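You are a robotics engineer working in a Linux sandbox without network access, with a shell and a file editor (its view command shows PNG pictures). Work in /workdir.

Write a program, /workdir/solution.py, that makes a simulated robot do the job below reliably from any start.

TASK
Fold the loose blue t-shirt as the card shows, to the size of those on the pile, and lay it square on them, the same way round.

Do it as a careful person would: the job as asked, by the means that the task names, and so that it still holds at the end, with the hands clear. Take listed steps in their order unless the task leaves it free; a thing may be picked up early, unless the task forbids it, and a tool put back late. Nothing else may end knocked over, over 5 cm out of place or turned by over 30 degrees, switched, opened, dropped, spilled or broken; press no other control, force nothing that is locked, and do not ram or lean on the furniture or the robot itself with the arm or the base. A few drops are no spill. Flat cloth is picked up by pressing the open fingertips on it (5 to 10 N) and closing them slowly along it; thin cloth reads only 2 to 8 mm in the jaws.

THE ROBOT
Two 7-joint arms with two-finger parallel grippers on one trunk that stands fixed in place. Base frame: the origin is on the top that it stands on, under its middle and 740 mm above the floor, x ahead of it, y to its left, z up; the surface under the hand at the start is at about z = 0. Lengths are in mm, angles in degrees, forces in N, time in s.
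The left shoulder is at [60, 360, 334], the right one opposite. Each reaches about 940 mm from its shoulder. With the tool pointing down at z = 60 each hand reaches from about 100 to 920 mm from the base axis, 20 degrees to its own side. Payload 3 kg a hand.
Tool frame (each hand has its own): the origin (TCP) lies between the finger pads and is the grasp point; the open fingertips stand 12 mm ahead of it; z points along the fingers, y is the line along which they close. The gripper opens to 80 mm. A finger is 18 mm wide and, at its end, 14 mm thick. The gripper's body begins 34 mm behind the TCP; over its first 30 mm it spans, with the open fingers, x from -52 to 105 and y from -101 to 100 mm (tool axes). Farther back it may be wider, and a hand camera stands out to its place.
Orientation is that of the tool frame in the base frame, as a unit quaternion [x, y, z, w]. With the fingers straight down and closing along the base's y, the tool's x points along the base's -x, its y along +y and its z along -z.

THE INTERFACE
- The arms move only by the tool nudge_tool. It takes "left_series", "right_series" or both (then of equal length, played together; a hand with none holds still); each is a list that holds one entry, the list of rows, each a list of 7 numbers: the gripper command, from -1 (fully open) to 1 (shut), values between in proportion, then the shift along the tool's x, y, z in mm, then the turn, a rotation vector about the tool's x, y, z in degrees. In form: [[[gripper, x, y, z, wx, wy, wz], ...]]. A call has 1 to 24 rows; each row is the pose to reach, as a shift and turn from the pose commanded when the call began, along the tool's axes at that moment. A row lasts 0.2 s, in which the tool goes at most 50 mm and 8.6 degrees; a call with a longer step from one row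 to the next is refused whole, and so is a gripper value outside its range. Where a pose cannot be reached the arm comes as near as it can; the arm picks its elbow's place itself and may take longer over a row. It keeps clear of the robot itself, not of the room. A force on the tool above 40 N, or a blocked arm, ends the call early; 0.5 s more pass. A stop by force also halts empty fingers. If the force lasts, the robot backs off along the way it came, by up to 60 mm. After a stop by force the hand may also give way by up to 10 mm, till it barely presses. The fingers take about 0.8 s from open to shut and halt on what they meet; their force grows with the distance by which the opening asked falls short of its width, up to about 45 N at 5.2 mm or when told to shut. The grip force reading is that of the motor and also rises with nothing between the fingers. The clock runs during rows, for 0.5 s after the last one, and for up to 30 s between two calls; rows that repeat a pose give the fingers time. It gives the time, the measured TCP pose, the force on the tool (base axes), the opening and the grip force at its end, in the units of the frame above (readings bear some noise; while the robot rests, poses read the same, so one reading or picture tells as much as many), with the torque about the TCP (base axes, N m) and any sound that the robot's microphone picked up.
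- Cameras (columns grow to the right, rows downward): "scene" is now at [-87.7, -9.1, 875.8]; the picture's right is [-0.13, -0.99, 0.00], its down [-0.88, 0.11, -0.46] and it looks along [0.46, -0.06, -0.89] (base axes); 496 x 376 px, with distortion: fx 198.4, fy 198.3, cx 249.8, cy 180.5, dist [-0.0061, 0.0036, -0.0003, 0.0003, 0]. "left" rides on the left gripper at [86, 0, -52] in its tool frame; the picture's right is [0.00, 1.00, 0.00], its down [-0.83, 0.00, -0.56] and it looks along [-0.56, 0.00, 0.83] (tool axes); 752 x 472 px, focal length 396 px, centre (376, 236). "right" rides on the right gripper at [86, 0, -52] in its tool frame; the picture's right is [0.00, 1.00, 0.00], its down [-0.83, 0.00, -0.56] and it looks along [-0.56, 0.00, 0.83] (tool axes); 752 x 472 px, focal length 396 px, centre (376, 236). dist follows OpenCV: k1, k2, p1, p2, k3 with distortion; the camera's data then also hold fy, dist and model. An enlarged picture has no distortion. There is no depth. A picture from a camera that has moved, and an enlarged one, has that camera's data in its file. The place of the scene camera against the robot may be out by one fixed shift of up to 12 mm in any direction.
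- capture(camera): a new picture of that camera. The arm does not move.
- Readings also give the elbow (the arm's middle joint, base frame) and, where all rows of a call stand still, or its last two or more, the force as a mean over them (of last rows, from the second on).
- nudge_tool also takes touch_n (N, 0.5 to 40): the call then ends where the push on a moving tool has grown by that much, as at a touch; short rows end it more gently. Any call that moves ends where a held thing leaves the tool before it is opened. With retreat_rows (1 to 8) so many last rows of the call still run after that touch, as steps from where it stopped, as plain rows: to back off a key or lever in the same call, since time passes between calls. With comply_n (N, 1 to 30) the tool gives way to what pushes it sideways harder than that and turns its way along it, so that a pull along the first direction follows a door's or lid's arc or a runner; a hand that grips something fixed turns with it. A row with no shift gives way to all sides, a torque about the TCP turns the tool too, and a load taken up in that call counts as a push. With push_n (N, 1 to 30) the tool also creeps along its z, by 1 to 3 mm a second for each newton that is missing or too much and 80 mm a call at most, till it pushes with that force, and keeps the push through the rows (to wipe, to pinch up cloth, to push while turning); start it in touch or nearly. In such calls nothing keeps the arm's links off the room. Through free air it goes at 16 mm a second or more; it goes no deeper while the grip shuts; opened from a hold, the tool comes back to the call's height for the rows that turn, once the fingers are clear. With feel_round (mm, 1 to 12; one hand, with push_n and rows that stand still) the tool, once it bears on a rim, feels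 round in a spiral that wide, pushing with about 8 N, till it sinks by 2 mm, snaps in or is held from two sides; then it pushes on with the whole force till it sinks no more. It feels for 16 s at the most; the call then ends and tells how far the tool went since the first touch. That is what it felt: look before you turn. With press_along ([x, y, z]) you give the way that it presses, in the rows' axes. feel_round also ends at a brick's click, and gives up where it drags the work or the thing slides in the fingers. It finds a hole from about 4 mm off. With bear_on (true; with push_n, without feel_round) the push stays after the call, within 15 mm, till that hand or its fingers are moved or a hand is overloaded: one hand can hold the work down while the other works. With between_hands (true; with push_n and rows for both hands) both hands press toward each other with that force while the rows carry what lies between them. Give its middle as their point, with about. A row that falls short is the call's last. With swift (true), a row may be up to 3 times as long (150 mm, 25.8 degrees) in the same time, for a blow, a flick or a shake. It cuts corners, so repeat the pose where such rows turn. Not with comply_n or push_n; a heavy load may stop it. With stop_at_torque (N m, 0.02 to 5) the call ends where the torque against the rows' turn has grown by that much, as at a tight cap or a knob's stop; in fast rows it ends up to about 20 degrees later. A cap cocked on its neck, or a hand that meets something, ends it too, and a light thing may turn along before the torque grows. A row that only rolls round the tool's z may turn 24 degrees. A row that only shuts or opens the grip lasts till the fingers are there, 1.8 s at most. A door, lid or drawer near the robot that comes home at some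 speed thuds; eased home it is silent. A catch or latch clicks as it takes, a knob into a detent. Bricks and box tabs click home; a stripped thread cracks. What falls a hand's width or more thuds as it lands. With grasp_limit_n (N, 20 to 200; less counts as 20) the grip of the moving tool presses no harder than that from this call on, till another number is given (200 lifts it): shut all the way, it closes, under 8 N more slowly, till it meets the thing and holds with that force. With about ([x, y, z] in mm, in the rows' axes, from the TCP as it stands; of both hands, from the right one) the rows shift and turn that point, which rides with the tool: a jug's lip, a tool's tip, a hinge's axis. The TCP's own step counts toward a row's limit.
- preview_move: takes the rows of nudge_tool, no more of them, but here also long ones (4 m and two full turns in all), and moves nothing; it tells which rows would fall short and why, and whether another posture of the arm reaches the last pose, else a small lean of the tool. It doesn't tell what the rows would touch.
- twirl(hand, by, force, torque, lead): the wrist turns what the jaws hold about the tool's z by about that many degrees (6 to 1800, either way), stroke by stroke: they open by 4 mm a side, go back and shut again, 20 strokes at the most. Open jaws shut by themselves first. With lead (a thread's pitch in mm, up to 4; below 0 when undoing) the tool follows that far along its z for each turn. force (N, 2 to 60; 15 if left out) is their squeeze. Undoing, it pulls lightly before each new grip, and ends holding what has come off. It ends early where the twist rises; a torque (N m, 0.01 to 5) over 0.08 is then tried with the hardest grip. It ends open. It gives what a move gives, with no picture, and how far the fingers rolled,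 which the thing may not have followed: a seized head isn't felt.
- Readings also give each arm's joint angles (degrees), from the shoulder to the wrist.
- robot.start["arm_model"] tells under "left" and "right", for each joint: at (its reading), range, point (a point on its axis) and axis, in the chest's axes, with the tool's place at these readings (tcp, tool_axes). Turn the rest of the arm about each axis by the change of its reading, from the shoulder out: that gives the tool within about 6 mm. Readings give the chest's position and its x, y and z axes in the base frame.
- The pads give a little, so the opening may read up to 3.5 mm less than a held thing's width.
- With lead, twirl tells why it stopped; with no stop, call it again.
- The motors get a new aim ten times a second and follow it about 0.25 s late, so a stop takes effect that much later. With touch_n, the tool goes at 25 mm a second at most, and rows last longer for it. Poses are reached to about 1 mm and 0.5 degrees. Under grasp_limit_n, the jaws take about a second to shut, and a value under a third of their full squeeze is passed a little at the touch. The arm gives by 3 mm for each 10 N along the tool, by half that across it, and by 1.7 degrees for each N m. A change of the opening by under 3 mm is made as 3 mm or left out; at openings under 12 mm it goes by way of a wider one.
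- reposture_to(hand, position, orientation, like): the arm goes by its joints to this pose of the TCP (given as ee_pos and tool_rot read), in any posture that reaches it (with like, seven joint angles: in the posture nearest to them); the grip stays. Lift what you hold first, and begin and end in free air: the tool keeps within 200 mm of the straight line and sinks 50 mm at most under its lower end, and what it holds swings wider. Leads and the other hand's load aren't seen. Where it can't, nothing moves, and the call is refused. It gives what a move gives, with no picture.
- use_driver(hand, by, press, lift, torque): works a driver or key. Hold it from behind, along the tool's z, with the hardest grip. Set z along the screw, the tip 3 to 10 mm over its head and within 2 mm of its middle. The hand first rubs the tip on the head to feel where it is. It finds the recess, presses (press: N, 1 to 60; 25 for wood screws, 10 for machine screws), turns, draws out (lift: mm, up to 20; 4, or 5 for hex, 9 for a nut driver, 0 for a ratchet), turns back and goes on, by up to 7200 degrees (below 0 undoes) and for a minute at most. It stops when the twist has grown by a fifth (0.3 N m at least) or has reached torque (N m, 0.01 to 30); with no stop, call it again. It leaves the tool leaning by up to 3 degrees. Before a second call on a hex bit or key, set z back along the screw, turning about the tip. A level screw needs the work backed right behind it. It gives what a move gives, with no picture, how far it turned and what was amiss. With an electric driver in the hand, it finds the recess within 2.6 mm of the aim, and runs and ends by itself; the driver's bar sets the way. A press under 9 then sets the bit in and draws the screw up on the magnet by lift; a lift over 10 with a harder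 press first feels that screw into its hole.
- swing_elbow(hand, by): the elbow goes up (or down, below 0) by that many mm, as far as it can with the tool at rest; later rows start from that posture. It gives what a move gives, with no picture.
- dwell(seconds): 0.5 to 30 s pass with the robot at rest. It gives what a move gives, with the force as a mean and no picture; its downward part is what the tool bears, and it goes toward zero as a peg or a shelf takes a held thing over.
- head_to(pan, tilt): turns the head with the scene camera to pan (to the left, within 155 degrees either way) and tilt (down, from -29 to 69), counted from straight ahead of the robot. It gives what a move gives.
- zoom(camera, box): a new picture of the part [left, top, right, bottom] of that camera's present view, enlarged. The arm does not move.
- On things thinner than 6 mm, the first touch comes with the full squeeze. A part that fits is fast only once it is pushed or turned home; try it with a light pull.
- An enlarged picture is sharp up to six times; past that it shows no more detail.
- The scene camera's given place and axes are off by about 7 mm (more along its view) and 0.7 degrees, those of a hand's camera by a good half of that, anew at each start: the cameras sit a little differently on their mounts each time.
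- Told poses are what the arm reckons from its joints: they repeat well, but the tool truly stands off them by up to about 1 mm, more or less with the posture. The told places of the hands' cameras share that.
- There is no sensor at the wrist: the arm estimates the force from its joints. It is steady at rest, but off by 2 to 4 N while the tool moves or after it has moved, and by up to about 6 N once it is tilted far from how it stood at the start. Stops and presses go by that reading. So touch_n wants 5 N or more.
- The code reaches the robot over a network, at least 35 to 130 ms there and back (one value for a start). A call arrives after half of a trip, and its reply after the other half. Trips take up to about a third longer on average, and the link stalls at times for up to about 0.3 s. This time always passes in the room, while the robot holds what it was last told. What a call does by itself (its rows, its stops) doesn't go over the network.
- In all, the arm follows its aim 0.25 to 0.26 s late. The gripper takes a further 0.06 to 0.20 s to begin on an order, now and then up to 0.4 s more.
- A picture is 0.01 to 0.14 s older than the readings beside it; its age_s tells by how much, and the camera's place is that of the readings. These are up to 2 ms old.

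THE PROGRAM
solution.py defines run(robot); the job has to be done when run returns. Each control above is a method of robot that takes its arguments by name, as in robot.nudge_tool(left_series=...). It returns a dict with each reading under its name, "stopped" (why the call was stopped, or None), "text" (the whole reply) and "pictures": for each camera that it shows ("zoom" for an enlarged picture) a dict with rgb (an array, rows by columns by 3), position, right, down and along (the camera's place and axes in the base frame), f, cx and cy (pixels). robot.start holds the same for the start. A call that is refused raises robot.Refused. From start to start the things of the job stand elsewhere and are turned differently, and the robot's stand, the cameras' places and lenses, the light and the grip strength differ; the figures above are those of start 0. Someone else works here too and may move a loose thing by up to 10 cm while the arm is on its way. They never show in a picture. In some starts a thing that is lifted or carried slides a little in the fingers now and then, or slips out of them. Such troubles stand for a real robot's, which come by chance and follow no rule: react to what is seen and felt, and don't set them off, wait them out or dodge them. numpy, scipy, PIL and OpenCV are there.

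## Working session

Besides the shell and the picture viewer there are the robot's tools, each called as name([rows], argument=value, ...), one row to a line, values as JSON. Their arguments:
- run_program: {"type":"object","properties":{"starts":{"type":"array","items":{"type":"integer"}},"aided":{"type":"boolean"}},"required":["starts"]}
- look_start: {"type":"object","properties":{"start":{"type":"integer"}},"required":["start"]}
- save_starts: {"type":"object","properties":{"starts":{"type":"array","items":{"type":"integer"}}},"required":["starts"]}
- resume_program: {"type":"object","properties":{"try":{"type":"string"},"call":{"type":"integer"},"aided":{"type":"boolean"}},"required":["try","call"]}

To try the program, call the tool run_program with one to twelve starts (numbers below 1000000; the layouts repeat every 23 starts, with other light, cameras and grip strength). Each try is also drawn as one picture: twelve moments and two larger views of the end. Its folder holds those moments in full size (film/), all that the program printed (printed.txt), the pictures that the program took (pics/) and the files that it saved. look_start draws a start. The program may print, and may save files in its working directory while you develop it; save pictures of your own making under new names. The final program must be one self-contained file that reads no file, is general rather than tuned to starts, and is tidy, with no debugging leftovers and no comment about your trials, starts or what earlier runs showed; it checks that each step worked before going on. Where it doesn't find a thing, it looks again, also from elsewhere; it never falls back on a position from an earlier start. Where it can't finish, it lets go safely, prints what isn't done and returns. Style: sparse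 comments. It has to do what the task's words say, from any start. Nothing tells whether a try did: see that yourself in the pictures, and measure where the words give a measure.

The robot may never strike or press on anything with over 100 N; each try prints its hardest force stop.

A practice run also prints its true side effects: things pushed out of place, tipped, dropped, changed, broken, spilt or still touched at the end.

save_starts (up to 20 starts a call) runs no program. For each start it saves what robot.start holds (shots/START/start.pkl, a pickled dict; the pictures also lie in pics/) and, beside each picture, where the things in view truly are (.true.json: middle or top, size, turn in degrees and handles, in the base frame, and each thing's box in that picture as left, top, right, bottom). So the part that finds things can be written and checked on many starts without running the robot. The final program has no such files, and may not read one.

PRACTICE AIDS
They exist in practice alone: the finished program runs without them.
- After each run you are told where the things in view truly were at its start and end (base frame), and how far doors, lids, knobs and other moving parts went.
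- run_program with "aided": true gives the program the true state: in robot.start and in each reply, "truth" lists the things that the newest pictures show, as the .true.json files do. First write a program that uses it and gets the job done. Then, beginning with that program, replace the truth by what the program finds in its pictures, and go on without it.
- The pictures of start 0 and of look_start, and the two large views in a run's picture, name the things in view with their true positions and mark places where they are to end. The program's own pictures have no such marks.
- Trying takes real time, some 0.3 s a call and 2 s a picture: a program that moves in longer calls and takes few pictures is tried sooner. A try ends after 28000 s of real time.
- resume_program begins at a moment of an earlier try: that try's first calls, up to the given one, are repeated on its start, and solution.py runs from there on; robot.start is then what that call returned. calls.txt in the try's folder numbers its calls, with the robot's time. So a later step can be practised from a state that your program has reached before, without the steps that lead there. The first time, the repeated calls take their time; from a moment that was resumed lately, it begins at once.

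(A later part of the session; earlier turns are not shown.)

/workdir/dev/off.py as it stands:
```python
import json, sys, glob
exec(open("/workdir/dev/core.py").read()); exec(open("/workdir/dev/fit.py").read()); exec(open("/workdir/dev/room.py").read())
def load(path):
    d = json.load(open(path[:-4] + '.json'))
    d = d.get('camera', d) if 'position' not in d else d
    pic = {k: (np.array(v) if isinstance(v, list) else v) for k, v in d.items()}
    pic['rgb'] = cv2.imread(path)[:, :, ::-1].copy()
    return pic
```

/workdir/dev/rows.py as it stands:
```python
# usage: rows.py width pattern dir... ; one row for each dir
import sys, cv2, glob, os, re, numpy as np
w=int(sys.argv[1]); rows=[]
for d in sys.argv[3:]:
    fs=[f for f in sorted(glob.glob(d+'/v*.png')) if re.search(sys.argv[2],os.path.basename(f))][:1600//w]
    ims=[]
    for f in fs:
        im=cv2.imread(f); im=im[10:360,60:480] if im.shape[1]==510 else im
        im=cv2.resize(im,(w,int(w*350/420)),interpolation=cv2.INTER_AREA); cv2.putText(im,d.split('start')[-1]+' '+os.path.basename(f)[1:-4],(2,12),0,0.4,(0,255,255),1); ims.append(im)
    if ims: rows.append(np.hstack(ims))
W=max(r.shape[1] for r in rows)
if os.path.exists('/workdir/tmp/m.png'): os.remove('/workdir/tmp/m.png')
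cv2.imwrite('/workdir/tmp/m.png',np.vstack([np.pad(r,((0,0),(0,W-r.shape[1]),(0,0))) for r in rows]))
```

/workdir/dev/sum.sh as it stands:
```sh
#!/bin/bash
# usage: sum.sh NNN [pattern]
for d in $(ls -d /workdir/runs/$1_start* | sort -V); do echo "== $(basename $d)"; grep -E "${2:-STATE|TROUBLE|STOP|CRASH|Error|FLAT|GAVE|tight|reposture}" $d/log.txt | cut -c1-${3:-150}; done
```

run_program(starts=[2,11,12,13,14,15,16,17,18,19,20,21], aided=true)

```text
start 2: the program ran to its end; ended at 171 s after 88 calls; force stops 1, the hardest at 40 N; side effects: none; picture: runs/045_start2/film.png
truly, at the start (base frame, mm): blue t-shirt middle [162.0, -129.0, 26.0], its own corners (two of the hem, then the upper outer ends) [[120.0, -173.0, 6.0], [126.0, -119.0, 2.0], [184.0, -156.0, 1.0], [101.0, 4.0, 7.0]], the middle of its top edge [183.0, -78.0, 2.0], 20% lying open; folding card middle [561.0, -699.0, 133.0], turned -85.0 degrees; folded blue t-shirt middle [196.0, -602.0, 52.0], turned -115.0 degrees; folded blue t-shirt middle [203.0, -606.0, 31.0], turned -114.0 degrees; folded blue t-shirt middle [200.0, -597.0, 10.0], turned -116.0 degrees
truly, at the end (base frame, mm): blue t-shirt middle [468.0, -3.0, 5.0], its own corners (two of the hem, then the upper outer ends) [[642.0, 159.0, 35.0], [631.0, -161.0, 18.0], [343.0, -259.0, 8.0], [339.0, 235.0, 4.0]], the middle of its top edge [251.0, -6.0, 3.0], 86% lying open

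start 11: the program ran to its end; ended at 157 s after 76 calls; force stops 1, the hardest at 40 N; side effects: none; picture: runs/045_start11/film.png
truly, at the start (base frame, mm): blue t-shirt middle [181.0, -12.0, 26.0], its own corners (two of the hem, then the upper outer ends) [[133.0, -46.0, 6.0], [148.0, 5.0, 2.0], [198.0, -42.0, 1.0], [148.0, 130.0, 7.0]], the middle of its top edge [212.0, 34.0, 2.0], 20% lying open; folding card middle [478.0, -441.0, 133.0], turned -94.0 degrees; folded blue t-shirt middle [121.0, -580.0, 52.0], turned -103.0 degrees
truly, at the end (base frame, mm): blue t-shirt middle [456.0, 57.0, 5.0], its own corners (two of the hem, then the upper outer ends) [[636.0, 212.0, 45.0], [615.0, -94.0, 23.0], [357.0, -100.0, 1.0], [323.0, 310.0, 10.0]], the middle of its top edge [240.0, 43.0, 2.0], 85% lying open; folding card middle [480.0, -442.0, 133.0], turned -95.0 degrees

start 12: the program ran to its end; ended at 178 s after 88 calls; force stops 1, the hardest at 40 N; side effects: none; picture: runs/045_start12/film.png
truly, at the start (base frame, mm): blue t-shirt middle [196.0, -117.0, 26.0], its own corners (two of the hem, then the upper outer ends) [[137.0, -122.0, 6.0], [176.0, -86.0, 2.0], [195.0, -152.0, 1.0], [239.0, 23.0, 7.0]], the middle of its top edge [246.0, -93.0, 2.0], 20% lying open; folding card middle [428.0, -698.0, 133.0], turned -110.0 degrees; folded blue t-shirt middle [52.0, -650.0, 52.0], turned -109.0 degrees; folded blue t-shirt middle [60.0, -658.0, 31.0], turned -108.0 degrees
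truly, at the end (base frame, mm): blue t-shirt middle [537.0, 3.0, 9.0], its own corners (two of the hem, then the upper outer ends) [[626.0, -38.0, 31.0], [621.0, 233.0, 16.0], [336.0, 129.0, 9.0], [631.0, -250.0, 21.0]], the middle of its top edge [432.0, -140.0, 2.0], 55% lying open

start 13: the program ran to its end; ended at 174 s after 90 calls; force stops 1, the hardest at 40 N; side effects: none; picture: runs/045_start13/film.png
truly, at the start (base frame, mm): blue t-shirt middle [163.0, -51.0, 26.0], its own corners (two of the hem, then the upper outer ends) [[119.0, -91.0, 6.0], [128.0, -38.0, 2.0], [184.0, -79.0, 1.0], [113.0, 86.0, 7.0]], the middle of its top edge [188.0, -1.0, 2.0], 20% lying open; folding card middle [488.0, -672.0, 133.0], turned -98.0 degrees
truly, at the end (base frame, mm): blue t-shirt middle [555.0, 16.0, 6.0], its own corners (two of the hem, then the upper outer ends) [[310.0, -141.0, 2.0], [323.0, 192.0, 12.0], [696.0, 255.0, 18.0], [682.0, -246.0, 9.0]], the middle of its top edge [623.0, 9.0, 2.0], 81% lying open

start 14: the program ran to its end; ended at 161 s after 80 calls; force stops 1, the hardest at 40 N; side effects: none; picture: runs/045_start14/film.png
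truly, at the start (base frame, mm): blue t-shirt middle [190.0, -53.0, 26.0], its own corners (two of the hem, then the upper outer ends) [[131.0, -60.0, 6.0], [169.0, -22.0, 2.0], [190.0, -88.0, 1.0], [230.0, 88.0, 7.0]], the middle of its top edge [239.0, -27.0, 2.0], 21% lying open; folding card middle [530.0, -482.0, 133.0], turned -78.0 degrees; folded blue t-shirt middle [185.0, -584.0, 52.0], turned -77.0 degrees
truly, at the end (base frame, mm): blue t-shirt middle [607.0, 55.0, 9.0], its own corners (two of the hem, then the upper outer ends) [[641.0, -197.0, 12.0], [412.0, -100.0, 6.0], [499.0, 274.0, 8.0], [558.0, 39.0, 1.0]], the middle of its top edge [672.0, 253.0, 23.0], 56% lying open; folding card middle [562.0, -522.0, 133.0], turned -85.0 degrees

start 15: the program ran to its end; ended at 129 s after 63 calls; force stops 1, the hardest at 40 N; side effects: none; picture: runs/045_start15/film.png
truly, at the start (base frame, mm): blue t-shirt middle [178.0, -96.0, 26.0], its own corners (two of the hem, then the upper outer ends) [[120.0, -112.0, 6.0], [152.0, -69.0, 2.0], [183.0, -131.0, 1.0], [195.0, 49.0, 7.0]], the middle of its top edge [222.0, -64.0, 2.0], 20% lying open; folding card middle [440.0, -700.0, 133.0], turned -107.0 degrees; folded blue t-shirt middle [104.0, -620.0, 52.0], turned -81.0 degrees; folded blue t-shirt middle [117.0, -614.0, 31.0], turned -80.0 degrees; folded blue t-shirt middle [110.0, -610.0, 10.0], turned -83.0 degrees
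truly, at the end (base frame, mm): blue t-shirt middle [541.0, -30.0, 6.0], its own corners (two of the hem, then the upper outer ends) [[329.0, 124.0, 13.0], [633.0, 245.0, 14.0], [447.0, -42.0, 8.0], [440.0, -261.0, 2.0]], the middle of its top edge [642.0, -215.0, 10.0], 65% lying open

start 16: the program ran to its end; ended at 210 s after 97 calls; force stops 0; side effects: none; picture: runs/045_start16/film.png
truly, at the start (base frame, mm): blue t-shirt middle [197.0, -96.0, 26.0], its own corners (two of the hem, then the upper outer ends) [[145.0, -126.0, 6.0], [165.0, -76.0, 2.0], [211.0, -128.0, 1.0], [176.0, 48.0, 7.0]], the middle of its top edge [231.0, -53.0, 2.0], 20% lying open; folding card middle [513.0, -591.0, 133.0], turned -95.0 degrees; folded blue t-shirt middle [110.0, -585.0, 52.0], turned -88.0 degrees; folded blue t-shirt middle [124.0, -584.0, 31.0], turned -87.0 degrees
truly, at the end (base frame, mm): blue t-shirt middle [571.0, 2.0, 8.0], its own corners (two of the hem, then the upper outer ends) [[443.0, -56.0, 9.0], [675.0, -246.0, 18.0], [386.0, -128.0, 9.0], [673.0, 263.0, 11.0]], the middle of its top edge [466.0, 143.0, 8.0], 59% lying open; folding card middle [513.0, -591.0, 133.0], turned -95.0 degrees

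start 17: the program ran to its end; ended at 225 s after 103 calls; force stops 0; side effects: none; picture: runs/045_start17/film.png
truly, at the start (base frame, mm): blue t-shirt middle [189.0, -130.0, 26.0], its own corners (two of the hem, then the upper outer ends) [[144.0, -169.0, 6.0], [154.0, -117.0, 2.0], [209.0, -159.0, 1.0], [141.0, 8.0, 7.0]], the middle of its top edge [215.0, -81.0, 2.0], 20% lying open; folding card middle [566.0, -611.0, 133.0], turned -79.0 degrees; folded blue t-shirt middle [145.0, -617.0, 52.0], turned -97.0 degrees
truly, at the end (base frame, mm): blue t-shirt middle [590.0, -9.0, 11.0], its own corners (two of the hem, then the upper outer ends) [[667.0, 299.0, 25.0], [437.0, 57.0, 6.0], [662.0, -249.0, 15.0], [575.0, -76.0, 11.0]], the middle of its top edge [568.0, -174.0, 2.0], 42% lying open; folding card middle [566.0, -611.0, 133.0], turned -79.0 degrees

start 18: the program ran to its end; ended at 214 s after 103 calls; force stops 0; side effects: none; picture: runs/045_start18/film.png
truly, at the start (base frame, mm): blue t-shirt middle [189.0, -113.0, 26.0], its own corners (two of the hem, then the upper outer ends) [[137.0, -143.0, 6.0], [157.0, -93.0, 2.0], [203.0, -145.0, 1.0], [169.0, 31.0, 7.0]], the middle of its top edge [224.0, -70.0, 2.0], 20% lying open; folding card middle [524.0, -536.0, 133.0], turned -99.0 degrees; folded blue t-shirt middle [63.0, -584.0, 52.0], turned -86.0 degrees; folded blue t-shirt middle [76.0, -581.0, 31.0], turned -85.0 degrees; folded blue t-shirt middle [69.0, -578.0, 10.0], turned -87.0 degrees
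truly, at the end (base frame, mm): blue t-shirt middle [554.0, 17.0, 7.0], its own corners (two of the hem, then the upper outer ends) [[454.0, 263.0, 2.0], [565.0, 252.0, 1.0], [446.0, -106.0, 1.0], [376.0, -89.0, 9.0]], the middle of its top edge [630.0, -200.0, 12.0], 56% lying open; folding card middle [524.0, -536.0, 133.0], turned -99.0 degrees

start 19: the program ran to its end; ended at 178 s after 86 calls; force stops 1, the hardest at 40 N; side effects: none; picture: runs/045_start19/film.png
truly, at the start (base frame, mm): blue t-shirt middle [181.0, -107.0, 26.0], its own corners (two of the hem, then the upper outer ends) [[121.0, -110.0, 6.0], [162.0, -75.0, 2.0], [178.0, -142.0, 1.0], [229.0, 31.0, 7.0]], the middle of its top edge [231.0, -85.0, 2.0], 20% lying open; folding card middle [572.0, -538.0, 133.0], turned -95.0 degrees; folded blue t-shirt middle [155.0, -707.0, 52.0], turned -71.0 degrees; folded blue t-shirt middle [166.0, -704.0, 31.0], turned -70.0 degrees
truly, at the end (base frame, mm): blue t-shirt middle [550.0, 62.0, 6.0], its own corners (two of the hem, then the upper outer ends) [[342.0, 238.0, 2.0], [316.0, -101.0, 11.0], [669.0, -195.0, 17.0], [686.0, 269.0, 13.0]], the middle of its top edge [589.0, 48.0, 24.0], 75% lying open; folding card middle [572.0, -538.0, 133.0], turned -95.0 degrees

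start 20: the program ran to its end; ended at 67 s after 36 calls; force stops 0; side effects: none; picture: runs/045_start20/film.png
truly, at the start (base frame, mm): blue t-shirt middle [128.0, -94.0, 26.0], its own corners (two of the hem, then the upper outer ends) [[70.0, -106.0, 6.0], [104.0, -65.0, 2.0], [132.0, -128.0, 1.0], [154.0, 50.0, 7.0]], the middle of its top edge [175.0, -63.0, 2.0], 20% lying open; folding card middle [499.0, -607.0, 133.0], turned -106.0 degrees; folded blue t-shirt middle [167.0, -591.0, 52.0], turned -93.0 degrees
truly, at the end (base frame, mm): blue t-shirt middle [128.0, -94.0, 26.0], its own corners (two of the hem, then the upper outer ends) [[70.0, -106.0, 6.0], [104.0, -65.0, 2.0], [132.0, -128.0, 1.0], [154.0, 50.0, 7.0]], the middle of its top edge [175.0, -63.0, 2.0], 20% lying open

start 21: the program ran to its end; ended at 170 s after 84 calls; force stops 0; side effects: none; picture: runs/045_start21/film.png
truly, at the start (base frame, mm): blue t-shirt middle [200.0, -131.0, 26.0], its own corners (two of the hem, then the upper outer ends) [[151.0, -164.0, 6.0], [167.0, -113.0, 2.0], [216.0, -162.0, 1.0], [171.0, 12.0, 7.0]], the middle of its top edge [232.0, -86.0, 2.0], 20% lying open; folding card middle [569.0, -498.0, 133.0], turned -81.0 degrees; folded blue t-shirt middle [159.0, -588.0, 52.0], turned -108.0 degrees
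truly, at the end (base frame, mm): blue t-shirt middle [569.0, 47.0, 5.0], its own corners (two of the hem, then the upper outer ends) [[678.0, -219.0, 3.0], [457.0, 26.0, 3.0], [671.0, 327.0, 7.0], [370.0, -103.0, 9.0]], the middle of its top edge [437.0, 173.0, 2.0], 67% lying open; folding card middle [605.0, -515.0, 133.0], turned -89.0 degrees
```

```bash
cd /workdir; dev/sum.sh 045 'TROUBLE|STOP|CRASH|Error|FLAT|GAVE|tight|PACK|edges' 130; python dev/rows.py 200 '_(s[1-9]|side|pack)' runs/045_start{2,11,12,13,14,15}
```

```text
== 045_start2
102.4 STOP stopped in row 2 (right hand): the force on the tool passed its limit at 40 N (the readings are from after the stop); t
102.4 TROUBLE a move fell short
GAVE UP the shirt does not come to lie flat
== 045_start11
124.5 STOP stopped in row 2 (right hand): the force on the tool passed its limit at 40 N (the readings are from after the stop); t
124.5 TROUBLE a move fell short
GAVE UP the shirt does not come to lie flat
== 045_start12
176.3 STOP stopped in row 2 (right hand): the force on the tool passed its limit at 40 N (the readings are from after the stop); t
176.3 TROUBLE a move fell short
GAVE UP the shirt does not come to lie flat
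== 045_start13
129.9 STOP stopped in row 2 (right hand): the force on the tool passed its limit at 40 N (the readings are from after the stop); t
129.9 TROUBLE a move fell short
GAVE UP the shirt does not come to lie flat
== 045_start14
  tight right [565.0, -172.5, 130.0] [0.0, 36.0, 0.0] -12.15
  tight right [675.0, -172.5, 24.0] [0.0, 30.0, 0.0] -35.85
63.2 STOP stopped in row 2 (left hand): the force on the tool passed its limit at 40 N (the readings are from after the stop); the
  tight right [565.0, -172.5, 130.0] [0.0, 36.0, 0.0] -12.15
  tight right [675.0, -172.5, 24.0] [0.0, 30.0, 0.0] -35.85
  tight right [542.0, -160.9, 130.0] [0.0, 18.0, 0.0] 0.42
  tight right [652.0, -160.9, 24.0] [0.0, 30.0, 0.0] -19.74
114.2 TROUBLE the cloth is out of reach
  tight right [565.0, -172.5, 130.0] [0.0, 36.0, 0.0] -12.15
  tight right [675.0, -172.5, 24.0] [0.0, 30.0, 0.0] -35.85
GAVE UP the shirt does not come to lie flat
== 045_start15
11.1 TROUBLE a move fell short
21.7 TROUBLE a move fell short
127.5 STOP stopped in row 2 (left hand): the force on the tool passed its limit at 40 N (the readings are from after the stop); th
127.5 TROUBLE a move fell short
GAVE UP the shirt does not come to lie flat
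== 045_start16
GAVE UP the shirt does not come to lie flat
== 045_start17
GAVE UP the shirt does not come to lie flat
== 045_start18
GAVE UP the shirt does not come to lie flat
== 045_start19
128.7 STOP stopped in row 2 (right hand): the force on the tool passed its limit at 40 N (the readings are from after the stop); t
128.7 TROUBLE a move fell short
GAVE UP the shirt does not come to lie flat
== 045_start20
10.0 TROUBLE a move fell short
23.8 TROUBLE a move fell short
39.3 TROUBLE a move fell short
53.9 TROUBLE a move fell short
65.1 TROUBLE a move fell short
GAVE UP the shirt does not come to lie flat
== 045_start21
  tight right [563.0, -183.2, 130.0] [0.0, 24.0, 0.0] 0.34
  tight right [673.0, -183.2, 24.0] [0.0, 30.0, 0.0] -16.46
47.4 STOP stopped in row 17 (right hand): the arm was blocked; the commanded pose is now the measured one
47.4 TROUBLE a move fell short
  tight right [563.0, -183.2, 130.0] [0.0, 24.0, 0.0] 0.34
  tight right [673.0, -183.2, 24.0] [0.0, 30.0, 0.0] -16.46
  tight right [563.0, -183.2, 130.0] [0.0, 24.0, 0.0] 0.34
  tight right [673.0, -183.2, 24.0] [0.0, 30.0, 0.0] -16.46
116.3 STOP stopped in row 19 (right hand): the arm was blocked; the commanded pose is now the measured one
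116.3 TROUBLE a move fell short
122.8 TROUBLE the cloth is out of reach
  tight right [563.0, -183.2, 130.0] [0.0, 24.0, 0.0] 0.34
  tight right [673.0, -183.2, 24.0] [0.0, 30.0, 0.0] -16.46
GAVE UP the shirt does not come to lie flat
```

View /workdir/tmp/m.png

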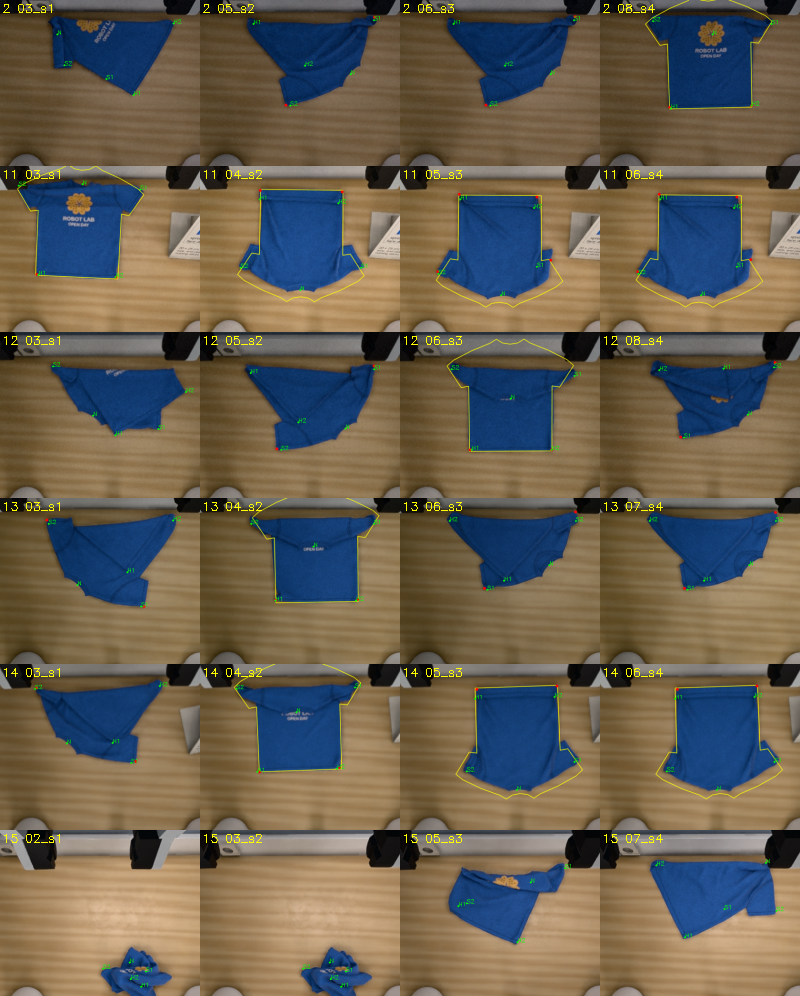

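```bash
cd /workdir; sed -n '5,9p' runs/045_start20/log.txt | cut -c1-200; sed -n '3,4p' runs/045_start20/trace.txt | cut -c1-250; grep -n "short" runs/045_start20/calls.txt | head -3 | cut -c1-300; echo; grep -B4 STOP runs/045_start{2,11,13,19}/log.txt | cut -c16-170; echo; grep -A7 "^HEM" runs/045_start14/log.txt | head -16| cut -c1-200; grep -A7 "^HEM" runs/043_start0/log.txt | head -8| cut -c1-200; sed -n '4,7p' runs/045_start2/log.txt | cut -c1-200
```

```text
  sleeves []
5.4 STATE 0 area 0.2 up True hem None sleeves False
   truth [[70, -106, 6], [104, -65, 2], [132, -128, 1], [154, 50, 7], [175, -63, 2]] open 0.2 top 80.0
OPEN_OUT [156.0, 48.0] [0.5, 0.9]
  take left [148.8, 33.7] [-206.8, 6.0, 0.0] 18.71
5.4 w8 n5 {} l [340.6, 69.7, 620.5] e[0.6, -0.3, 0.5] q[28, -7, 7, 83, 19, 126, 43] w80.0 g0.1 F[1.0, -0.1, -1.0] | r [360.5, -419.7, 429.6] e[0.5, 0.3, -0.4] q[-23, -47, 8, 145, 6, 82, -18] w80.0 g0.1 F[-0.3, -0.5, 0.1]
10.0 w15 n23 {} l [200.8, 43.1, 343.3] e[52.0, 9.4, 243.3] q[-26, -89, 53, 144, 64, 118, 119] w44.1 g0.0 F[0.4, 0.4, 0.3]

/log.txt-  take left [348.4, 109.9] [44.9, 0.0, 0.0] 56.0
/log.txt-  take right [699.0, -242.0] [14.9, 30.0, 0.0] 9.96
/log.txt-  fine left [0.0, -2.0] [0.5, 0.6]
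/log.txt-  fine right [12.0, 2.0] [18.5, 7.7]
/log.txt:102.4 STOP stopped in row 2 (right hand): the force on the tool passed its limit at 40 N (the readings are from after the stop); th

1/log.txt-  take left [337.7, 308.8] [5.8, -12.0, 0.0] 16.64
1/log.txt-  take right [383.1, -138.6] [5.8, 6.0, 0.0] 15.45
1/log.txt-  fine left [0.0, 2.0] [-1.0, 2.4]
1/log.txt-  fine right [12.0, 4.0] [39.1, -0.6]
1/log.txt:124.5 STOP stopped in row 2 (right hand): the force on the tool passed its limit at 40 N (the readings are from after the stop); th

3/log.txt-  take left [408.9, 114.7] [40.1, 0.0, 0.0] 56.0
3/log.txt-  take right [712.0, -245.7] [10.1, 30.0, 0.0] 3.97
3/log.txt-  fine left [-2.0, 0.0] [0.3, 4.1]
3/log.txt-  fine right [20.0, 8.0] [21.7, 13.5]
3/log.txt:129.9 STOP stopped in row 2 (right hand): the force on the tool passed its limit at 40 N (the readings are from after the stop); th

9/log.txt-  take left [359.8, 135.6] [45.9, 0.0, 0.0] 56.0
9/log.txt-  take right [672.8, -167.6] [15.9, 18.0, 0.0] 20.45
9/log.txt-  fine left [-4.0, -6.0] [-2.7, -4.5]
9/log.txt-  fine right [18.0, -12.0] [28.1, -23.5]
9/log.txt:128.7 STOP stopped in row 2 (right hand): the force on the tool passed its limit at 40 N (the readings are from after the stop); th

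HEM [[343.1, -106.3], [326.3, 229.9]]
  take left [342.3, 218.7] [2.9, -6.0, 0.0] 26.06
  take right [358.2, -93.5] [2.9, 0.0, 0.0] 56.0
  fine left [0.0, 8.0] [1.8, 7.8]
  fine right [0.0, 6.0] [-4.9, 4.4]
  pinch 97.7 {'left': ([344.0, 227.8, 15.5], 3.5, 4.3), 'right': ([354.1, -87.9, 14.8], 3.5, 6.0)}
  span 321.78
  tight right [542.0, -160.9, 130.0] [0.0, 18.0, 0.0] 0.42
--
HEM [[673.9, 157.4], [687.7, -177.9]]
  take left [658.8, 144.7] [2.3, 0.0, 0.0] 17.18
  take right [671.7, -166.6] [-17.7, 36.0, 0.0] -9.96
114.2 TROUBLE the cloth is out of reach
  hem 1.93 [2.7, 6.1, 9.7] [35.3, 47.7]
  hem 209.89 [6.3, 34.6, 65.5] [47.2, -12.1]
  hem 159.75 [8.5, 33.3, 63.3] [-8.7, 45.0]
HEM [[569.9, 181.9], [569.8, -155.8]]
  take left [554.3, 169.9] [-0.0, 0.0, 0.0] 56.0
  take right [554.3, -143.8] [-0.0, 0.0, 0.0] 56.0
  fine left [10.0, 0.0] [11.6, -1.7]
  fine right [2.0, -4.0] [3.0, -3.0]
  pinch 79.8 {'left': ([566.5, 166.9, 15.0], 3.0, 4.3), 'right': ([557.9, -145.3, 14.6], 2.3, 4.9)}
  span 321.12
  hem 338.99 [6.4, 8.6, 9.0, 6.5, 5.7, 6.1, 5.9, 5.3, 4.7]
  hem 174.45 [15.6, 113.0, 152.2] [-114.6, -194.0]
  hem 149.49 [64.5, 144.7, 164.6] [-201.1, -85.8]
  sleeves []
5.1 STATE 0 area 0.21 up True hem None sleeves False
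```

```bash
cd /workdir; python dev/rows.py 200 '_(s[1-9]|side|pack)' runs/045_start{16,17,18,19,21}; cp tmp/m.png tmp/a.png; python dev/big.py 1 150 720 -280 340 0.7 3 runs/045_start11/k04_s2.pkl runs/045_start14/k05_s3.pkl; python - <<'E'
import cv2,numpy as np
a,b=cv2.imread('/workdir/tmp/a.png'),cv2.imread('/workdir/tmp/m.png'); H=max(len(a),len(b))
cv2.imwrite('/workdir/tmp/m.png',np.hstack([np.pad(x,((0,H-len(x)),(0,0),(0,0))) for x in (a,b)]))
E
```

```text
(no output)
```

View /workdir/tmp/m.png

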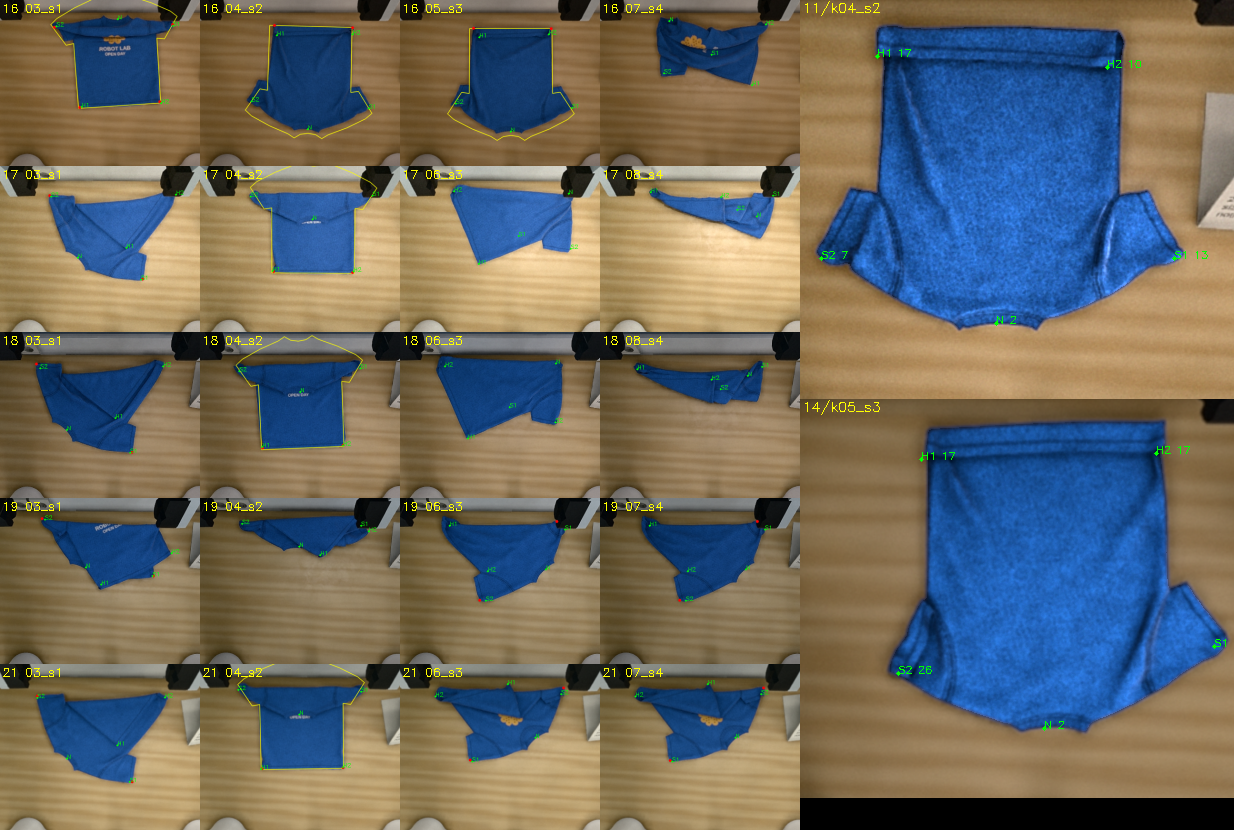

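```bash
cd /workdir; ls; ls dev; wc -l dev/*.py
```

```text
__pycache__
dev
pics
runs
shots
solution.py
start0
tmp
big.py
core.py
dbg.py
e1.py
e10.py
e11.py
e12.py
e13.py
e14.py
e15.py
e16.py
e17.py
e18.py
e19.py
e2.py
e20.py
e21.py
e22.py
e23.py
e24.py
e25.py
e26.py
e27.py
e28.py
e29.py
e3.py
e30.py
e4.py
e5.py
e6.py
e7.py
e8.py
e9.py
f1.py
f2.py
fit.py
fold.py
job.py
job_old.py
lib0.py
lib1.py
main.py
mk.sh
mock.py
mont.py
off.py
room.py
rows.py
scan.py
see.py
spread.py
sum.sh
tow.py
    16 dev/big.py
   185 dev/core.py
    35 dev/dbg.py
    20 dev/e1.py
    64 dev/e10.py
    58 dev/e11.py
    23 dev/e12.py
    66 dev/e13.py
    52 dev/e14.py
    38 dev/e15.py
    55 dev/e16.py
    10 dev/e17.py
    25 dev/e18.py
    31 dev/e19.py
    23 dev/e2.py
     3 dev/e20.py
     5 dev/e21.py
    24 dev/e22.py
    23 dev/e23.py
    15 dev/e24.py
     6 dev/e25.py
    29 dev/e26.py
    13 dev/e27.py
    20 dev/e28.py
     8 dev/e29.py
    23 dev/e3.py
    16 dev/e30.py
    49 dev/e4.py
    28 dev/e5.py
    25 dev/e6.py
    27 dev/e7.py
    88 dev/e8.py
    47 dev/e9.py
    50 dev/f1.py
    61 dev/f2.py
   121 dev/fit.py
    66 dev/fold.py
   173 dev/job.py
   114 dev/job_old.py
    90 dev/lib0.py
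    79 dev/lib1.py
    19 dev/main.py
    52 dev/mock.py
    16 dev/mont.py
     8 dev/off.py
    60 dev/room.py
    13 dev/rows.py
    27 dev/scan.py
    79 dev/see.py
   142 dev/spread.py
    57 dev/tow.py
  2377 total
```

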